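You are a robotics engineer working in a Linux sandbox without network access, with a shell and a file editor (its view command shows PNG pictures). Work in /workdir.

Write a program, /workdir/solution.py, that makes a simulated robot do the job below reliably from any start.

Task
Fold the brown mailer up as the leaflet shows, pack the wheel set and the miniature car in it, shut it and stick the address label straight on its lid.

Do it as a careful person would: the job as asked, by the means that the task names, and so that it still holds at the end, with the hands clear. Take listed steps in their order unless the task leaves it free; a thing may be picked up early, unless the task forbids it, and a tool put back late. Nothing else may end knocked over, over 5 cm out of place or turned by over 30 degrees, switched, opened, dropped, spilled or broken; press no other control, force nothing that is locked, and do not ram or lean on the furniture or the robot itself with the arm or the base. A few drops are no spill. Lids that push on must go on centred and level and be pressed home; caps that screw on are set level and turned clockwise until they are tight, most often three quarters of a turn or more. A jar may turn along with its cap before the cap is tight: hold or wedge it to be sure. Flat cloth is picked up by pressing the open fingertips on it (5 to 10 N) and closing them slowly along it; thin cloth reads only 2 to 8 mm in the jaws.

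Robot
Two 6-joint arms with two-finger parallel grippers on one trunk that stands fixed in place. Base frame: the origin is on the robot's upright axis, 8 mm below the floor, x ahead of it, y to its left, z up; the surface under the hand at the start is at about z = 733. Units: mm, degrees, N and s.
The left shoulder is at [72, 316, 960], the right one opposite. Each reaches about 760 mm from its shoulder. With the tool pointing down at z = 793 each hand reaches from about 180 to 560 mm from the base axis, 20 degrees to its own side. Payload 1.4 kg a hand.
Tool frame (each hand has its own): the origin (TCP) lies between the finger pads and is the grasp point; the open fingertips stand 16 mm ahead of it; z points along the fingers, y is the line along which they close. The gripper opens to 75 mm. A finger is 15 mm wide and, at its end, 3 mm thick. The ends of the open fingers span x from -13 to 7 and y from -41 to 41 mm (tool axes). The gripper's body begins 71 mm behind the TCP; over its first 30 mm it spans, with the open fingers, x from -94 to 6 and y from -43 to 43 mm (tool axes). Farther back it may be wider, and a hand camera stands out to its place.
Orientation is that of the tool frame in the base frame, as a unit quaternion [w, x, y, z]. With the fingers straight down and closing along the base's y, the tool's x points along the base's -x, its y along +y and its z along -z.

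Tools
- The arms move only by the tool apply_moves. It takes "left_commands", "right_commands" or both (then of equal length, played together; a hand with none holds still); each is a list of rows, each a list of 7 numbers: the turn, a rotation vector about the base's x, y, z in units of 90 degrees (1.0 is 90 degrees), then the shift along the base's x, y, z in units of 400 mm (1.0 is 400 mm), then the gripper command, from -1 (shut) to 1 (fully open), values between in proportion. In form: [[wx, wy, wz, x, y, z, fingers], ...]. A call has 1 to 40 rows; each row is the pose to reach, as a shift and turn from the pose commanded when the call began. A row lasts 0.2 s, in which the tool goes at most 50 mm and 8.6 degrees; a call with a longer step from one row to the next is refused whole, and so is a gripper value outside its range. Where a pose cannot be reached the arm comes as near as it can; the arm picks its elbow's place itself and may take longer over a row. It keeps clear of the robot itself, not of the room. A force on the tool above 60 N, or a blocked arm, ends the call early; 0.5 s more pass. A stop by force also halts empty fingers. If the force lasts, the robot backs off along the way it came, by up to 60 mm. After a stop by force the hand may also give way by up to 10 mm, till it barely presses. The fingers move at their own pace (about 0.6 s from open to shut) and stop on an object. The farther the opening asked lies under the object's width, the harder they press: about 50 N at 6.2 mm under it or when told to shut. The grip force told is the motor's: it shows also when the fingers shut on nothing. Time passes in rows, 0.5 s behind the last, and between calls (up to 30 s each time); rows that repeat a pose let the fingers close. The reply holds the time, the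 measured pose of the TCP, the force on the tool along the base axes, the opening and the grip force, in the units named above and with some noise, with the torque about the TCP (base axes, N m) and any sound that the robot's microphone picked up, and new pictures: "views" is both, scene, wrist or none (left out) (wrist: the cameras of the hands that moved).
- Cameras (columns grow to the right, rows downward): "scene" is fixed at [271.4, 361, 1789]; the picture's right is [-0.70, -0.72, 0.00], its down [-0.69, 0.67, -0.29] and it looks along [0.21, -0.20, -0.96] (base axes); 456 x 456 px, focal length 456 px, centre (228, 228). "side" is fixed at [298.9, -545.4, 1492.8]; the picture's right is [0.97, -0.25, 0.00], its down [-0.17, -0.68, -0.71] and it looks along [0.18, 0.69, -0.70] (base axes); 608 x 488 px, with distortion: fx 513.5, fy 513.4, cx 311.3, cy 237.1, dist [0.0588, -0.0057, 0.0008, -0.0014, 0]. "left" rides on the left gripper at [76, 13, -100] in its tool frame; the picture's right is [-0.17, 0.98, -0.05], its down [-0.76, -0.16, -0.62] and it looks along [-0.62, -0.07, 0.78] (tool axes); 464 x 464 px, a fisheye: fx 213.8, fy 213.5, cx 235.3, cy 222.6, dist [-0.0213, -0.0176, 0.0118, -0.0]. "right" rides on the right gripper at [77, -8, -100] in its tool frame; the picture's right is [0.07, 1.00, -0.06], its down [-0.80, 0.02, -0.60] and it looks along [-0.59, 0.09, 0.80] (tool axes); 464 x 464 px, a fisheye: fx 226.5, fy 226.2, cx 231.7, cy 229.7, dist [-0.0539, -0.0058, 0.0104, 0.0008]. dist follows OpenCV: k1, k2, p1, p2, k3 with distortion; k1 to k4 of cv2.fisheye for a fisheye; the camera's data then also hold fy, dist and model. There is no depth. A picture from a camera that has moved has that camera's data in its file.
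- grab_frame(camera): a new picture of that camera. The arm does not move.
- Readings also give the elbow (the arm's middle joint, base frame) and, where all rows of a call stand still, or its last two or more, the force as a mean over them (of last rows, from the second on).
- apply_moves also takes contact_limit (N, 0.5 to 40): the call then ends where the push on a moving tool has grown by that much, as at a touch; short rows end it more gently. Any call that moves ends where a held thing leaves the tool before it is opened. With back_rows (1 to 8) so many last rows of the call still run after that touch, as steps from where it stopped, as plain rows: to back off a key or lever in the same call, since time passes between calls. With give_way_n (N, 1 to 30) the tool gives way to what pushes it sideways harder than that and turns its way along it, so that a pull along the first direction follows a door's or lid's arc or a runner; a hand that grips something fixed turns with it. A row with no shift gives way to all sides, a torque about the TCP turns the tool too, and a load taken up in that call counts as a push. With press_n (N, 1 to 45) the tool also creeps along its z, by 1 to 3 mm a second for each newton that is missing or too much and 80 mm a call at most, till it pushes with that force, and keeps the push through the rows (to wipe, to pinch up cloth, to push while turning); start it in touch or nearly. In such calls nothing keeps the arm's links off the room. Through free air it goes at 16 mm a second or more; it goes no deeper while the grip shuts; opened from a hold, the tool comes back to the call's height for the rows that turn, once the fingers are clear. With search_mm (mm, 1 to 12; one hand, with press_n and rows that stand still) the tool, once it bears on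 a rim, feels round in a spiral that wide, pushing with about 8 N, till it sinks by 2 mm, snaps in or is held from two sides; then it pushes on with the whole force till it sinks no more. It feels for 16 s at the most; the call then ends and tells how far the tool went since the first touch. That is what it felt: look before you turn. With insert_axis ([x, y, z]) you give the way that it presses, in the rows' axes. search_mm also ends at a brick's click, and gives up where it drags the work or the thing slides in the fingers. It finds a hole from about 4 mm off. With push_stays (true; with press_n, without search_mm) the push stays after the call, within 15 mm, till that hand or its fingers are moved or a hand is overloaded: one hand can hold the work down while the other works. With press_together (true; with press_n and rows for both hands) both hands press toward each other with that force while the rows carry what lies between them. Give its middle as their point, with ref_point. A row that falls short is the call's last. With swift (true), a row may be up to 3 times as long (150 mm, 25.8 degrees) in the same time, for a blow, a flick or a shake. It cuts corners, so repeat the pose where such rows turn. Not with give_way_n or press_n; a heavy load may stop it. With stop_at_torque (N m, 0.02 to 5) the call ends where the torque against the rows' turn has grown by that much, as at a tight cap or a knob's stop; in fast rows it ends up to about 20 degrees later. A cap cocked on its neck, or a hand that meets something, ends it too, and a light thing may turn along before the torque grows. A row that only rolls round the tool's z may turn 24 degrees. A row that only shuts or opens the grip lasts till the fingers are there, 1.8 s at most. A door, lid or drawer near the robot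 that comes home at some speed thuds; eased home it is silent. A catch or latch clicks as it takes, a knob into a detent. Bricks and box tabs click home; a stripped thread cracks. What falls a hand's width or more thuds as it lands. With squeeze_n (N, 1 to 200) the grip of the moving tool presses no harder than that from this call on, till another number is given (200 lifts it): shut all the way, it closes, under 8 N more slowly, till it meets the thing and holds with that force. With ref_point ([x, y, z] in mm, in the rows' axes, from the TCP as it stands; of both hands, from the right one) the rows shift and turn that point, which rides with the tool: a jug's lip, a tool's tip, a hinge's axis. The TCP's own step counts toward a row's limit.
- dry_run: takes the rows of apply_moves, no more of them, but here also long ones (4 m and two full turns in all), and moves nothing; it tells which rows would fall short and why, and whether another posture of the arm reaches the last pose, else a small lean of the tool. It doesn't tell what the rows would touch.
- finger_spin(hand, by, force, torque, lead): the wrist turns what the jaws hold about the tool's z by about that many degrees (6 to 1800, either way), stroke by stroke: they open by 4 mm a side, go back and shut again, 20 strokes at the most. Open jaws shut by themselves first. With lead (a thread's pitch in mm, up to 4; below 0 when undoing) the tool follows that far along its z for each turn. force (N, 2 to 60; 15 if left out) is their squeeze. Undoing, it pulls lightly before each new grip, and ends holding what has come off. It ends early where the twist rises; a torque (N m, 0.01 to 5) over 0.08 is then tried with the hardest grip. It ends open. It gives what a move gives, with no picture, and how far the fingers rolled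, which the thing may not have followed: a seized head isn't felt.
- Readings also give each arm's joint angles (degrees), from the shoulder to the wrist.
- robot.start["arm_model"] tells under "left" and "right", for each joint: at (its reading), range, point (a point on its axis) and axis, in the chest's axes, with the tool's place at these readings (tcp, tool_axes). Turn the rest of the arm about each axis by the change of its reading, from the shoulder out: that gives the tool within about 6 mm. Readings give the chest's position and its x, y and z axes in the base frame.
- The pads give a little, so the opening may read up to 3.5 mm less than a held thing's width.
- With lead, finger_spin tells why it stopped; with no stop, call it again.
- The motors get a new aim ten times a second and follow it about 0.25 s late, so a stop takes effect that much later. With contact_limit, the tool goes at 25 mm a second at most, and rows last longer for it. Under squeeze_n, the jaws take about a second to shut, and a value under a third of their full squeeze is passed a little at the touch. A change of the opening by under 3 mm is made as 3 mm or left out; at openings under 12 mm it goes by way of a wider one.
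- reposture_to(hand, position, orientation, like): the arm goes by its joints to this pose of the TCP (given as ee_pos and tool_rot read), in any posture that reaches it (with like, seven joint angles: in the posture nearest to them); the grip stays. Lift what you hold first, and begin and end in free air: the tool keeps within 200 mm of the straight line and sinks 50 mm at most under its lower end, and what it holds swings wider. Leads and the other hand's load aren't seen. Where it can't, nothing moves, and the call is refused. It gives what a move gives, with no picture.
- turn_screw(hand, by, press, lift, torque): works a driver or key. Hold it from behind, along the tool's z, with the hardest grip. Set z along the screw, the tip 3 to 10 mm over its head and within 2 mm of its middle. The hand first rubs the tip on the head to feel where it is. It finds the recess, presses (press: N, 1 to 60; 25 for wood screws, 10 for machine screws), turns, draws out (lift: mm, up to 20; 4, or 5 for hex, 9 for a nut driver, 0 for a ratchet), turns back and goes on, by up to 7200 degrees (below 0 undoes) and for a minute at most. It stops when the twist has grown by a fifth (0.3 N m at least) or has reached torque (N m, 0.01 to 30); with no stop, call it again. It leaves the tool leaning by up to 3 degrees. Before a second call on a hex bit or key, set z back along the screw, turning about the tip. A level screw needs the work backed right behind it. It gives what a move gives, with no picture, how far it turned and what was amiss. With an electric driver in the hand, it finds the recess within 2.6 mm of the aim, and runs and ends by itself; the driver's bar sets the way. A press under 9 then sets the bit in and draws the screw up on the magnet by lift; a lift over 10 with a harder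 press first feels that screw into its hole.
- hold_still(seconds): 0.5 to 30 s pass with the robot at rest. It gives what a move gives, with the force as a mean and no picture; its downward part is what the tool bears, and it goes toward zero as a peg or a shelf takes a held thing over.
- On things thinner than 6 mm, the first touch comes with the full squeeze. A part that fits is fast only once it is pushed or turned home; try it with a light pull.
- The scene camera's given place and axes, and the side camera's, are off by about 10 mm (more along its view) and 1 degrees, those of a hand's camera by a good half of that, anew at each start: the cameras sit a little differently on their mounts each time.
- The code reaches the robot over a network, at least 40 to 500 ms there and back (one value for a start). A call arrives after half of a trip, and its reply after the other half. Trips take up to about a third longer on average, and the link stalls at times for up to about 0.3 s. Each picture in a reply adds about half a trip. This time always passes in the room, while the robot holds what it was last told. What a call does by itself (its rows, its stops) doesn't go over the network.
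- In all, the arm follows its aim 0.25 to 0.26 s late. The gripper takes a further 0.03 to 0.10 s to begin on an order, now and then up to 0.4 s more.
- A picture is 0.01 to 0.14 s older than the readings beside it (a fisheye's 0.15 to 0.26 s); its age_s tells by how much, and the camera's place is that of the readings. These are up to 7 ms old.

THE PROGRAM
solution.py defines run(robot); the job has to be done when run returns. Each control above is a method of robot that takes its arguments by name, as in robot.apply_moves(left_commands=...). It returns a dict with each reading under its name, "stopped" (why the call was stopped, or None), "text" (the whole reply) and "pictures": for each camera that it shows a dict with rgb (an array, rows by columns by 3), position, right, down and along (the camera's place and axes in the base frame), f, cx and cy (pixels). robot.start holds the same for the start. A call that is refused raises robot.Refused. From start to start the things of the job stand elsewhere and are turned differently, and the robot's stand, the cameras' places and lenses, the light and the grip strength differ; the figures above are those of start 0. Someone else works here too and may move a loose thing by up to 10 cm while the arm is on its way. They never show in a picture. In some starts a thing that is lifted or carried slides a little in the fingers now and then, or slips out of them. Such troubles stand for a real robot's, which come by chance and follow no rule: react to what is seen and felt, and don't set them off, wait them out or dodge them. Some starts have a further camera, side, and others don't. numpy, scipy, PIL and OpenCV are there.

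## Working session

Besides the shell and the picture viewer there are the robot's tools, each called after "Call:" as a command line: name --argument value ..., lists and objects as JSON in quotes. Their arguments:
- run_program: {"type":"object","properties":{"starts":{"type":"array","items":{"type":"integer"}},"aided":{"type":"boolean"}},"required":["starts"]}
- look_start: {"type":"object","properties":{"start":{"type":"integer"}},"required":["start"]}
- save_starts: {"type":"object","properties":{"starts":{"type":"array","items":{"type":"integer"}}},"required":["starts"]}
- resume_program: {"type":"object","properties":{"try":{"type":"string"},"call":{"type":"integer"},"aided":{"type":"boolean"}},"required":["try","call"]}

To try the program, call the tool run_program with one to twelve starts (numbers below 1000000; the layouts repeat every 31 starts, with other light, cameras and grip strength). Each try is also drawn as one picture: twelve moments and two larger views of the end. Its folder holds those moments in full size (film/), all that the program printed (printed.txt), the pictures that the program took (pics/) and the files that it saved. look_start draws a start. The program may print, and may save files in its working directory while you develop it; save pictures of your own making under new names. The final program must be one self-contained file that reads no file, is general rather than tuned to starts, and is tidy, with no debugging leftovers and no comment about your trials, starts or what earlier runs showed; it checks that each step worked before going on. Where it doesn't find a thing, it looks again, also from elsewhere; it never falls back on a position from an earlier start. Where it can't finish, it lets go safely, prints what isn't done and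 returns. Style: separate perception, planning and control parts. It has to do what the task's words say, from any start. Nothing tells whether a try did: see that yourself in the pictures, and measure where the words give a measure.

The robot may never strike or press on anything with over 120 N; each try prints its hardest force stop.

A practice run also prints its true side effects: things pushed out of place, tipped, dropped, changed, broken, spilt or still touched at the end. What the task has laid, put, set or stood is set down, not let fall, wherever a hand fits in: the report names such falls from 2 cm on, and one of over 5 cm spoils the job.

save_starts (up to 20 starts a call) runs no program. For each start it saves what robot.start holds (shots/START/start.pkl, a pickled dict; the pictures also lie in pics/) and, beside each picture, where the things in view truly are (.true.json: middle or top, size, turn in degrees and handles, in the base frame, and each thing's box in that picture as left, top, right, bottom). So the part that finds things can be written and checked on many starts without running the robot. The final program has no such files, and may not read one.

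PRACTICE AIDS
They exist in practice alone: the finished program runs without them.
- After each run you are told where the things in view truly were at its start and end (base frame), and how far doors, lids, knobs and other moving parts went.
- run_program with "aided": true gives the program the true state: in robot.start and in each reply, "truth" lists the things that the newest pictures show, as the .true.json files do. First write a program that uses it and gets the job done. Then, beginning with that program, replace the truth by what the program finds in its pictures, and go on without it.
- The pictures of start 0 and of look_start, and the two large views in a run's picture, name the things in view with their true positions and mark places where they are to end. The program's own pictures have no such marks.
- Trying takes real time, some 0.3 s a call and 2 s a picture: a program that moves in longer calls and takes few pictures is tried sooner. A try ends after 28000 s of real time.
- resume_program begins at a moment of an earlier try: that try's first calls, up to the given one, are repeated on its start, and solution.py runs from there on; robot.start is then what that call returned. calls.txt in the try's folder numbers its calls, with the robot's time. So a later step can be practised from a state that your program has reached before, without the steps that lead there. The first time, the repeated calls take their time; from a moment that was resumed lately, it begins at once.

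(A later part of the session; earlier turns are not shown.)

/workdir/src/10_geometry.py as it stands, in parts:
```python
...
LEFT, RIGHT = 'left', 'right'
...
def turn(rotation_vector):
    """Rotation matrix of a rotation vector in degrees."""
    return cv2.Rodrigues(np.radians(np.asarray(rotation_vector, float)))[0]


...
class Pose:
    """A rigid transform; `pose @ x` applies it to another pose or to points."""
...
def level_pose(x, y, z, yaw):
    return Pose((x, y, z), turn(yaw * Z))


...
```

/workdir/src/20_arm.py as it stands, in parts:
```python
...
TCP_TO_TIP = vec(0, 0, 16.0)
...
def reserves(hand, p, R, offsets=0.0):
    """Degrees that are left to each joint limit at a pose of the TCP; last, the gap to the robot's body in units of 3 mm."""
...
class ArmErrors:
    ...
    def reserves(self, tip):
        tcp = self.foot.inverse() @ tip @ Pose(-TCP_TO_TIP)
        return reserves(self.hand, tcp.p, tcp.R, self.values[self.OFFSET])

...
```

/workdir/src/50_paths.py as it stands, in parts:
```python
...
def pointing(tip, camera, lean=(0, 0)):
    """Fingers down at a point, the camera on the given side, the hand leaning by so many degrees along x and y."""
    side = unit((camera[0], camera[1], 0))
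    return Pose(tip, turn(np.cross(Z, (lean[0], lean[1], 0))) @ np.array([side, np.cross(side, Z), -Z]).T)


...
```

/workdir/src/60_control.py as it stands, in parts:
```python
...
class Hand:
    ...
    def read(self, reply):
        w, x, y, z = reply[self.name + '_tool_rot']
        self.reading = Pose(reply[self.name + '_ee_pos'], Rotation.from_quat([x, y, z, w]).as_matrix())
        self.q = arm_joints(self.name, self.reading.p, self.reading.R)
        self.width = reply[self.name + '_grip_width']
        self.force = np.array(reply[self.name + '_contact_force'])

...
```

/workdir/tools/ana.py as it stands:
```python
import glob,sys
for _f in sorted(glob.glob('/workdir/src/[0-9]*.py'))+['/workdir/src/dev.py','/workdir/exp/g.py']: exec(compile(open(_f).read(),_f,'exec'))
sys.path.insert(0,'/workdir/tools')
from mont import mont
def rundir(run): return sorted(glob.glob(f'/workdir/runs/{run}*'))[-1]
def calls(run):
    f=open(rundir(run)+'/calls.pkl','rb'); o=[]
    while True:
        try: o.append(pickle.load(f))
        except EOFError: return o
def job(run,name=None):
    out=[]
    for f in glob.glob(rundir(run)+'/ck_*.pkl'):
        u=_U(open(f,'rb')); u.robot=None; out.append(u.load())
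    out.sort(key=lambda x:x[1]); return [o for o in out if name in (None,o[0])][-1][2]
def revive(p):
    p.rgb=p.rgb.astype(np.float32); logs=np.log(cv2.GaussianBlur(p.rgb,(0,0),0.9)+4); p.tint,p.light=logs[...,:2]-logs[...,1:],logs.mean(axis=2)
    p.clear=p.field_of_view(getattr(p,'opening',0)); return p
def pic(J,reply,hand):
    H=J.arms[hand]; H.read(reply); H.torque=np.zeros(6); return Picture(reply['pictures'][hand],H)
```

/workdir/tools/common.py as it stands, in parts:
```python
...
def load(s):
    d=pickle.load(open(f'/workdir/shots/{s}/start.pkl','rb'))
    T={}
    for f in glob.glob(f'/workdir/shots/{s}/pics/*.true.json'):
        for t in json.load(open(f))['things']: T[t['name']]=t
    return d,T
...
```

View /workdir/start0/pics/000_side.png

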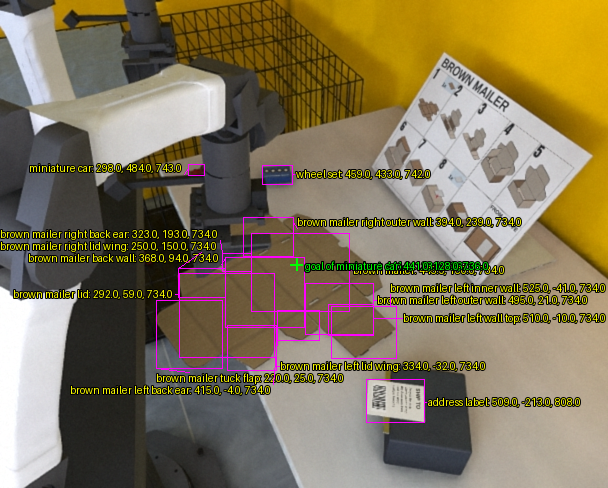

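```bash
cd /workdir && ls runs/057*/ runs/057*/pics runs/059*/pics runs/072*/ ; cat tools/mont.py tools/common.py; python3 -c "
import json
for t in json.load(open('shots/4/pics/000_scene.true.json')):
    if 'label' in t['name'] or 'leaf' in t['name'] or 'feed' in t['name']: print(t)
" || ls shots/4 shots/4/pics
```

```text
runs/057_start8/:
calls.pkl
calls.txt
ck_658.50_467.5_-376.3.pkl
film
film.png
out.txt
pics
printed.txt
solution.py

runs/057_start8/pics:
313_right.json
313_right.png
315_right.json
315_right.png
317_left.json
317_left.png
318_right.json
318_right.png
319_left.json
319_left.png
320_right.json
320_right.png
321_left.json
321_left.png
322_right.json
322_right.png
323_left.json
323_left.png
324_right.json
324_right.png
325_left.json
325_left.png

runs/059_start8/pics:
327_right.json
327_right.png
333_right.json
333_right.png
335_left.json
335_left.png
337_right.json
337_right.png
349_left.json
349_left.png
350_side.json
350_side.png

runs/072_start4/:
calls.pkl
calls.txt
ck_607.00_404.7_-130.7.pkl
ck_659.50_399.5_-506.7.pkl
ck_758.80_359.4_-58.0.pkl
ck_797.60_357.9_-56.5.pkl
film
film.png
fit_239.pkl
fit_255.pkl
fit_259.pkl
fit_270.pkl
fit_281.pkl
fit_304.pkl
fit_318.pkl
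fit_336.pkl
out.txt
pics
printed.txt
solution.py
import sys, cv2, numpy as np
def mont(files, cols, scale=1.0, labels=None):
    ims=[cv2.imread(f) if isinstance(f,str) else f for f in files]
    ims=[cv2.resize(i,None,fx=scale,fy=scale,interpolation=cv2.INTER_CUBIC if scale>1 else cv2.INTER_AREA) for i in ims]
    h=max(i.shape[0] for i in ims); w=max(i.shape[1] for i in ims)
    rows=(len(ims)+cols-1)//cols
    out=np.zeros((rows*h,cols*w,3),np.uint8)
    for k,i in enumerate(ims):
        r,c=divmod(k,cols); out[r*h:r*h+i.shape[0],c*w:c*w+i.shape[1]]=i
        if labels: cv2.putText(out,str(labels[k]),(c*w+4,r*h+16),0,0.55,(0,255,0),2)
    return out
if __name__=='__main__':
    o,cols,scale=sys.argv[1],int(sys.argv[2]),float(sys.argv[3])
    fs=sys.argv[4:]
    cv2.imwrite(o,mont(fs,cols,scale,[f.split('/')[-1][:-4] if not f.startswith('shots') else f.split('/')[1] for f in fs]))
import json,glob,pickle,numpy as np,cv2
def load(s):
    d=pickle.load(open(f'/workdir/shots/{s}/start.pkl','rb'))
    T={}
    for f in glob.glob(f'/workdir/shots/{s}/pics/*.true.json'):
        for t in json.load(open(f))['things']: T[t['name']]=t
    return d,T
def project(p,P):
    P=np.asarray(P,float); sh=P.shape[:-1]
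    Q=(P.reshape(-1,3)-np.array(p['position']))@np.array([p['right'],p['down'],p['along']]).T
    x,y,z=Q.T
    m=p.get('model'); f=p['f']; fy=p.get('fy',f)
    if m=='fisheye':
        r=np.hypot(x,y)+1e-9; th=np.arctan2(r,z); k=p['dist']
        td=th*(1+k[0]*th**2+k[1]*th**4+k[2]*th**6+k[3]*th**8)
        u,v=x/r*td,y/r*td
    else:
        u,v=x/z,y/z
        if m=='radial':
            k1,k2,p1,p2,k3=p['dist']; r2=u*u+v*v; g=1+k1*r2+k2*r2**2+k3*r2**3
            u,v=u*g+2*p1*u*v+p2*(r2+2*u*u),v*g+p1*(r2+2*v*v)+2*p2*u*v
    return np.stack([u*f+p['cx'],v*fy+p['cy']],-1).reshape(sh+(2,))
def warp(p,P,interp=cv2.INTER_CUBIC):
    uv=(project(p,P)-0.5).astype(np.float32)
    return cv2.remap(np.ascontiguousarray(p['rgb'][...,::-1]),uv[...,0],uv[...,1],interp)
shots/4:
pics
start.pkl

shots/4/pics:
000_left.json
000_left.png
000_left.true.json
000_right.json
000_right.png
000_right.true.json
000_scene.json
000_scene.png
000_scene.true.json
000_side.json
000_side.png
000_side.true.jsonTraceback (most recent call last):
  File "<string>", line 4, in <module>
    if 'label' in t['name'] or 'leaf' in t['name'] or 'feed' in t['name']: print(t)
                  ~^^^^^^^^
TypeError: string indices must be integers, not 'str'
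```

```bash
cd /workdir && python3 tools/mont.py /tmp/m.png 4 0.85 runs/057*/pics/{313_right,315_right,319_left,324_right,325_left}.png runs/059*/pics/{333_right,335_left,349_left}.png; python3 -c "
import sys; sys.path.insert(0,'tools')
from common import *
d,T=load(8)
for n,t in T.items():
    if 'mailer ' not in n: print(t)
"; cat runs/057*/out.txt runs/059*/out.txt | cut -c1-130
```

```text
{'name': 'brown mailer', 'centre': [442.0, -12.0, 719.0], 'size': [176.0, 107.0, 3.0], 'yaw': -100.0, 'tilt': 0, 'foot_top_z': [718.0, 721.0], 'box': [72, 143, 155, 209]}
{'name': 'wheel set', 'centre': [705.0, 207.0, 727.0], 'size': [68.0, 45.0, 18.0], 'yaw': -59.0, 'tilt': 0, 'foot_top_z': [718.0, 736.0], 'box': [202, 262, 234, 282]}
{'name': 'miniature car', 'centre': [430.0, 376.0, 728.0], 'size': [72.0, 31.0, 19.0], 'yaw': 141.0, 'tilt': 0, 'foot_top_z': [718.0, 737.0], 'box': [288, 160, 329, 199]}
{'name': 'address label', 'centre': [439.0, -373.0, 793.0], 'size': [54.0, 80.0, 0.0], 'yaw': -86.0, 'tilt': 0, 'foot_top_z': [793.0, 794.0], 'box': [-5, 187, 18, 216]}
resumed shut 056_start8 0.30
#248 view r [  0 -10  89] e[ 0  0 -1] F[-1 -2  0] w75 box [421, 68, 719] -94 t0 B=91 F=89 lid=91 flap=88 rfe=90 rO=90 rT=78 rI=101
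    ([439.0, -373.0, 793.0], [54.0, 80.0, 0.0], -86.0, 0, [793.0, 794.0]) 74.7
    ([439.0, -373.0, 793.0], [54.0, 80.0, 0.0], -86.0, 0, [793.0, 794.0]) 23.6
#250 in r [ -1 -30   3] e[-1  0  1] F[ 0  1 -2] w24 box [421, 68, 719] -94 t0 B=91 F=89 lid=91 flap=88 rfe=90 rT=78 rI=101 rW=94
    ([439.0, -373.0, 793.0], [54.0, 80.0, 0.0], -86.0, 0, [793.0, 794.0]) 23.6
#252 pinch r [  2 -19  13] e[ 2  8 11] F[ 0  0 -2] w0 box [421, 68, 719] -94 t0 B=91 F=89 lid=91 flap=88 lT=88 lW=94 rT=78 rI=101
    ([453.0, -376.0, 801.0], [54.0, 80.0, 0.0], -86.0, 0, [793.0, 809.0]) 0.2
#254 peel r [  0 -30  20] e[0 0 0] F[ 1 -1  1] w0 box [421, 68, 719] -94 t0 B=91 F=89 lid=91 flap=88 lT=88 lW=94 rT=78 rI=101
    ([439.0, -372.0, 804.0], [54.0, 80.0, 0.0], -86.0, 11, [793.0, 815.0]) 0.2
#256 peel r [  0 -41  49] e[ 0 -1 -1] F[-1 -1  1] w0 box [421, 68, 719] -94 t0 B=91 F=89 lid=91 flap=88 lT=88 lW=94 rT=78 rI=101
    ([423.0, -374.0, 819.0], [54.0, 80.0, 0.0], -86.0, 40, [793.0, 845.0]) 0.2
#258 peel r [ -1 -62  90] e[-1 -2  0] F[0 0 1] w0 box [421, 68, 719] -94 t0 B=91 F=89 lid=91 flap=88 lT=88 lW=94 rT=78 rI=101
    ([403.0, -375.0, 861.0], [54.0, 80.0, 0.0], -86.0, 42, [835.0, 888.0]) 0.2
== checkpoint label_pick call 258 t=658
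resumed label_pick 057_start8 0.10
#262 touch r [  1 -23 110] e[ 1 -2  0] F[-1  1  0] w0 B=91 F=89 lid=91 lO=90 lT=88 lI=91 lW=94 rO=90 rT=78 rI=101
    [ 3.8  4.2 87.7] 0.0 36 [783.0, 830.0]
#263 half r [  1 -29  95] e[ 1 -1  1] F[2 1 0] w0 B=91 F=89 lid=91 lO=90 lT=88 lI=91 lW=94 rO=90 rT=78 rI=101
    [ 4.9  3.3 78.7] 0.0 21 [783.0, 814.0]
#264 low r [  0 -32  79] e[0 0 1] F[-3  0 -2] w0 box [421, 68, 720] -94 t0 B=91 F=89 lid=91 flap=88 lO=90 lT=88 lI=91 lW=94 rfe=90
    [ 4.   1.2 71.7] 0.0 1 [783.0, 798.0]
#266 pressed l [-2 27 64] e[-2  0 -2] F[ 0  0 -9] w0 box [421, 68, 719] -94 t0 B=91 F=89 lid=91 flap=88 lfe=90 lO=90 lT=88 lI=91 l
    [ 4.   1.2 70.7] 0.0 5 [782.0, 798.0]
#267 open r [  0 -31  79] e[ 0  1 -2] F[ 1 -1  0] w8 box [421, 68, 719] -94 t0 B=91 F=89 lid=91 flap=88 lfe=90 lO=90 lT=88 lI=91 l
    [ 4.   1.2 69.7] 0.0 2 [782.0, 795.0]
#268 out r [  1 -56  76] e[ 1 -1 -2] F[2 0 0] w8 box [421, 68, 719] -94 t0 B=91 F=89 lid=91 flap=88 lfe=90 lO=90 lT=88 lI=91 lW=94
    [ 4.1  0.2 64.7] 0.0 2 [782.0, 785.0]
#269 away r [151 -70 105] e[ 1  0 -1] F[2 0 2] w8 box [421, 68, 719] -94 t0 B=91 F=89 lid=91 flap=88 lfe=90 lO=90 lT=88 lI=91 lW=9
    [ 4.1  0.2 64.7] 0.0 2 [782.0, 786.0]
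#270 lifted l [-1 26 75] e[-1 -1 -3] F[0 1 1] w0 box [421, 68, 719] -94 t0 B=91 F=89 lid=91 flap=88 lfe=90 lO=90 lT=88 lI=91 lW=94
    [ 4.1  0.2 62.7] 0.0 3 [780.0, 784.0]
#271 press l [-3 10 63] e[-3  0 -3] F[ 1  0 -8] w0 box [421, 68, 719] -94 t0 B=91 F=89 lid=91 flap=88 lfe=90 lO=90 lT=88 lI=91 lW=
    [ 4.1  0.2 62.7] 0.0 3 [780.0, 784.0]
#273 press l [-2 -9 62] e[-2 -1 -4] F[ 0 -1 -8] w0 box [421, 68, 719] -94 t0 B=91 F=89 lid=91 flap=88 lfe=90 lO=90 lT=88 lI=91 lW=
    [ 4.1  0.2 62.7] 0.0 3 [780.0, 784.0]
#275 press l [ -4 -22  62] e[-4  0 -4] F[ 1  2 -6] w0 box [421, 68, 719] -94 t0 B=91 F=89 lid=91 flap=88 lfe=90 lO=90 lT=88 lI=91 
    [ 4.1  0.2 62.7] 0.0 3 [780.0, 784.0]
#277 press l [ -4 -35  61] e[-4 -1 -5] F[ 1  0 -7] w0 box [421, 68, 719] -94 t0 B=91 F=89 lid=91 flap=88 lfe=90 lO=90 lT=88 lI=91 
    [ 4.1  0.2 62.7] 0.0 3 [780.0, 784.0]
#279 done l [-29  31 171] e[1 1 1] F[0 2 0] w0 box [421, 68, 719] -94 t0 B=91 F=89 lid=91 flap=88 lO=90 lT=88 lI=91 lW=94 rfe=90 r
    [ 4.1  0.2 62.7] 0.0 3 [780.0, 784.0]
== checkpoint stick call 279 t=701
```

View /tmp/m.png

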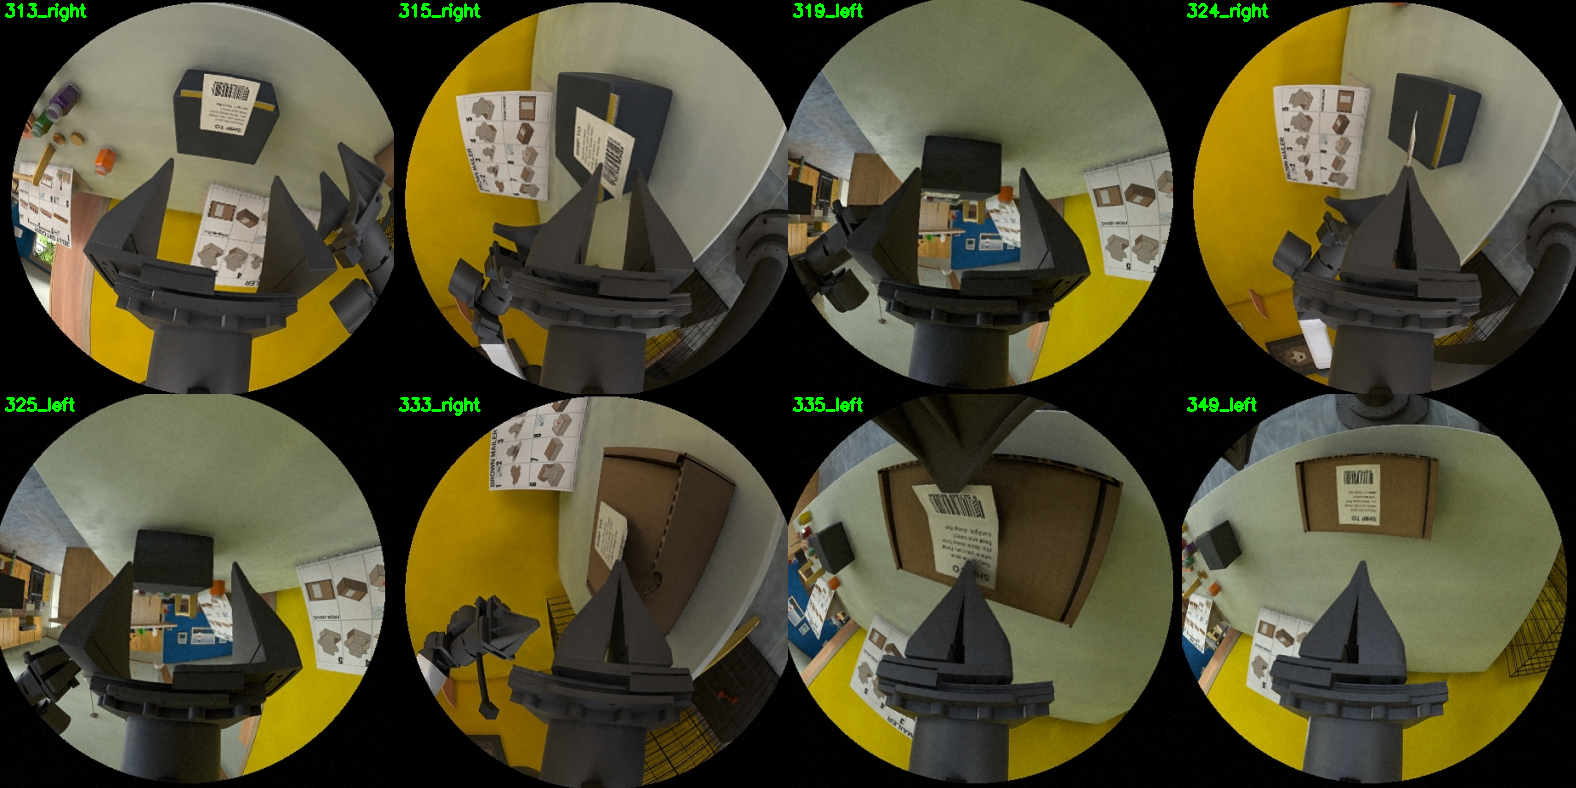

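```bash
cd /workdir && cat > /tmp/a.py <<'E'
exec(open('tools/ana.py').read())
from common import load
def pin(v,w,lean,swing,side):
    p=pointing((0,v,w),side*X,(0,-lean)); return Pose(p.p,p.R@turn(side*swing*Y))
def res(F,path,swing,side): 
    r=np.array([reserves(RIGHT,(F@pin(v,w,l,swing,side))@-TCP_TO_TIP,(F@pin(v,w,l,swing,side)).R) for v,w,l in path]); return r.min(),r.min(axis=0).argmin()
for s in range(31):
    d,T=load(s); t=T.get('address label')
    if not t: print(s,'none'); continue
    F=level_pose(*t['centre'],t['yaw']); o=[]
    for lean in (52,44,36,62):
      for swing in (0,-15,15,-30,30):
        r,k=res(F,[(-52,2,lean),(-27,2,lean),(-40,50,lean),(-45,80,lean)],swing,1)
        if r>6: o.append((lean,swing,int(r)))
    print(s,t['centre'][:2],t['yaw'],o[:3])
print(pin(0,0,52,15,1).R[:,2])
for st in ((420,20,-90),(400,0,-100),(460,40,-80),(500,100,-90),(380,60,-110),(520,0,-90)):
    B=level_pose(st[0],st[1],727+65,st[2]); print(st,[(sw,'%.0f/%d'%res(B,[(-21,44,58),(-32,12,62),(-55,12,62)],sw,1)) for sw in (-45,-30,-15,0,15,30)])
E
python3 /tmp/a.py
```

```text
0 [509.0, -213.0] -112.0 [(52, 0, 46), (52, -15, 34), (52, 15, 36)]
1 [514.0, -137.0] -84.0 [(52, 0, 32), (52, -15, 29), (52, 15, 37)]
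2 [482.0, -283.0] -48.0 []
3 [567.0, -339.0] -70.0 [(52, 0, 7), (52, 15, 13), (52, 30, 18)]
4 [382.0, -356.0] -125.0 [(52, 0, 8), (52, 15, 14), (52, 30, 21)]
5 [550.0, -240.0] -88.0 [(52, 0, 34), (52, -15, 30), (52, 15, 42)]
6 [560.0, -313.0] -107.0 [(52, 0, 42), (52, -15, 34), (52, 15, 46)]
7 [699.0, -38.0] -77.0 [(52, 0, 38), (52, -15, 35), (52, 15, 23)]
8 [439.0, -373.0] -86.0 [(52, 15, 6), (52, 30, 10), (44, 0, 11)]
9 [524.0, -388.0] -67.0 [(52, 30, 10), (44, 30, 7), (62, 15, 8)]
10 [545.0, -347.0] -119.0 [(52, 0, 45), (52, -15, 34), (52, 15, 40)]
11 [409.0, -500.0] -131.0 [(52, 0, 17), (52, -15, 10), (52, 15, 25)]
12 [413.0, -444.0] -90.0 [(52, 0, 6), (52, 30, 7), (44, 15, 8)]
13 [549.0, -189.0] -86.0 [(52, 0, 38), (52, -15, 32), (52, 15, 45)]
14 [510.0, -289.0] -52.0 [(52, 30, 7)]
15 [516.0, -210.0] -79.0 [(52, 0, 25), (52, -15, 23), (52, 15, 31)]
16 [402.0, -372.0] -72.0 []
17 [579.0, -485.0] -102.0 [(52, 0, 25), (52, -15, 19), (52, 15, 29)]
18 [585.0, -258.0] -67.0 [(52, 0, 14), (52, 15, 19), (52, 30, 23)]
19 [364.0, -383.0] -122.0 [(52, 15, 11), (52, 30, 17), (44, 0, 10)]
20 [478.0, -405.0] -135.0 [(52, 0, 40), (52, -15, 26), (52, 15, 36)]
21 [417.0, -280.0] -103.0 [(52, 0, 10), (52, 15, 23), (52, 30, 25)]
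22 [415.0, -287.0] -106.0 [(52, 0, 12), (52, 15, 22), (52, 30, 25)]
23 [420.0, -295.0] -80.0 [(52, 30, 8), (44, -15, 8), (44, 15, 8)]
24 [385.0, -403.0] -96.0 [(52, 30, 7), (44, -15, 6), (44, 30, 11)]
25 [330.0, -469.0] -96.0 []
26 [648.0, -175.0] -115.0 [(52, 0, 46), (52, -15, 58), (52, -30, 53)]
27 [435.0, -402.0] -131.0 [(52, 0, 26), (52, -15, 14), (52, 15, 34)]
28 [555.0, -312.0] -89.0 [(52, 0, 30), (52, -15, 24), (52, 15, 35)]
29 [289.0, -434.0] -103.0 []
30 [346.0, -408.0] -92.0 []
[ 0.3  0.8 -0.6]
(420, 20, -90) [(-45, '-3/13'), (-30, '1/13'), (-15, '5/13'), (0, '6/13'), (15, '10/13'), (30, '9/9')]
(400, 0, -100) [(-45, '-6/13'), (-30, '-1/13'), (-15, '-0/13'), (0, '3/13'), (15, '8/13'), (30, '-26/9')]
(460, 40, -80) [(-45, '11/13'), (-30, '9/13'), (-15, '10/13'), (0, '13/13'), (15, '18/13'), (30, '22/10')]
(500, 100, -90) [(-45, '19/13'), (-30, '19/13'), (-15, '21/13'), (0, '27/13'), (15, '-16/12'), (30, '-55/12')]
(380, 60, -110) [(-45, '-8/13'), (-30, '-5/13'), (-15, '-3/13'), (0, '1/13'), (15, '-39/9'), (30, '-83/9')]
(520, 0, -90) [(-45, '17/3'), (-30, '21/13'), (-15, '23/13'), (0, '28/13'), (15, '29/10'), (30, '2/12')]
```

```bash
cd /workdir && cat > /tmp/a.py <<'E'
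exec(open('tools/ana.py').read())
from common import load
def pin(v,w,lean,swing,side):
    p=pointing((0,v,w),side*X,(0,-lean)); return Pose(p.p,p.R@turn(side*swing*Y))
def res(F,path,swing,side): 
    r=np.array([reserves(RIGHT,(F@pin(v,w,l,swing,side))@-TCP_TO_TIP,(F@pin(v,w,l,swing,side)).R) for v,w,l in path]); return r.min(),r.min(axis=0).argmin()
SW=(-75,-60,-45,-30,0,30,45,60)
print(SW)
for s in (2,16,25,29,30,14):
    d,T=load(s); t=T.get('address label')
    F=level_pose(*t['centre'],t['yaw']); print(s,t['centre'],t['yaw'])
    for side in (1,-1):
      for lean in (80,66,52,40):
        o=[res(F,[(-47,2,lean),(-27,2,lean),(-30,50,lean)],sw,side) for sw in SW]
        if max(o)[0]>0: print('  ',side,lean,*['%4.0f/%-2d'%x if x[0]>-10 else '    .  ' for x in o])
for st in ((420,20,-90),(400,0,-100),(500,100,-90)):
    B=level_pose(st[0],st[1],727+65,st[2])
    for side in (1,-1): print(st,side,*['%4.0f/%-2d'%res(B,[(-21,44,58),(-32,12,62),(-55,12,62)],sw,side) for sw in SW])
E
python3 /tmp/a.py
```

```text
(-75, -60, -45, -30, 0, 30, 45, 60)
2 [482.0, -283.0, 809.0] -48.0
   1 52     .       .       .       .       .      5/5     4/3    -1/3 
   1 40     .       .       .       .       .      1/5     5/5     6/5 
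   -1 80     .       .       .     -3/9    18/4      .       .       .  
   -1 66     .       .       .     18/9    29/4     6/3      .       .  
   -1 52     .       .       .     19/9    42/4    21/8    14/8    -3/3 
   -1 40     .       .       .     15/9    52/13   27/8    18/8    15/8 
16 [402.0, -372.0, 800.0] -72.0
   1 52     .       .       .       .     -8/5    -6/3    -4/13    1/13
   1 40     .       .       .       .     -8/5     4/8     8/13    9/13
   -1 80     .       .       .      8/13     .       .       .       .  
   -1 66     .       .      5/9    12/13    5/13     .       .       .  
   -1 52     .       .     11/9    22/13   17/13   -0/8      .       .  
   -1 40     .       .     12/9    34/13   27/13    7/8     2/8     3/8 
25 [330.0, -469.0, 793.0] -96.0
   1 52     .       .       .       .     -4/8      .     -5/13    4/13
   1 40     .       .       .       .     -3/5    -0/8     7/13   14/13
   -1 66     .       .     10/13   -5/13   -6/13     .       .       .  
   -1 52     .     -6/9    13/13    5/13    2/13   -9/3      .       .  
   -1 40     .     -4/9    20/13   15/13    6/13   -1/8    -4/8     1/8 
29 [289.0, -434.0, 794.0] -103.0
   1 52     .       .       .       .       .     -9/13    4/13    0/13
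   1 40     .       .       .       .     -9/8    -2/8     7/13    9/13
   -1 66     .      2/9    -8/13   -7/13     .       .       .       .  
   -1 52     .      8/13    2/13   -5/13     .       .       .       .  
   -1 40   -9/9     9/13    4/13   -3/13     .       .       .       .  
30 [346.0, -408.0, 797.0] -92.0
   1 52     .       .       .       .       .     -3/8     4/13    7/13
   1 40     .       .       .       .     -1/8     3/8    14/8    17/13
   -1 52     .      3/9     6/13    7/13    2/13     .       .      0/11
   -1 40     .      6/9    17/13   15/13    6/13   -4/8    -2/8     1/11
14 [510.0, -289.0, 810.0] -52.0
   1 52     .       .       .       .       .      8/5    12/5     9/3 
   1 40     .       .       .       .       .      4/5     8/5     8/5 
   -1 80     .       .       .      7/4    17/3      .       .       .  
   -1 66     .       .       .     19/4    32/4     8/3    -7/3      .  
   -1 52     .       .       .     23/9    44/4    25/8    19/8     6/3 
   -1 40     .       .       .     17/9    55/4    32/8    25/8    22/8 
(420, 20, -90) 1  -15/3    -7/3    -3/13    1/13    6/13    9/9   -56/9  -102/9 
(420, 20, -90) -1   -5/3    -4/3    -1/3    -0/13  -14/11  -61/11  -36/5   -71/9 
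(400, 0, -100) 1  -26/3   -13/3    -6/13   -1/13    3/13  -26/9   -70/9  -105/9 
(400, 0, -100) -1  -20/3   -18/3   -10/3    -6/13  -37/11  -42/5   -33/9   -76/9 
(500, 100, -90) 1    9/3    17/3    19/13   19/13   27/13  -55/12 -109/9  -165/9 
(500, 100, -90) -1    6/11   10/11   10/11    7/11   -9/11  -61/5   -71/9  -126/9 
```

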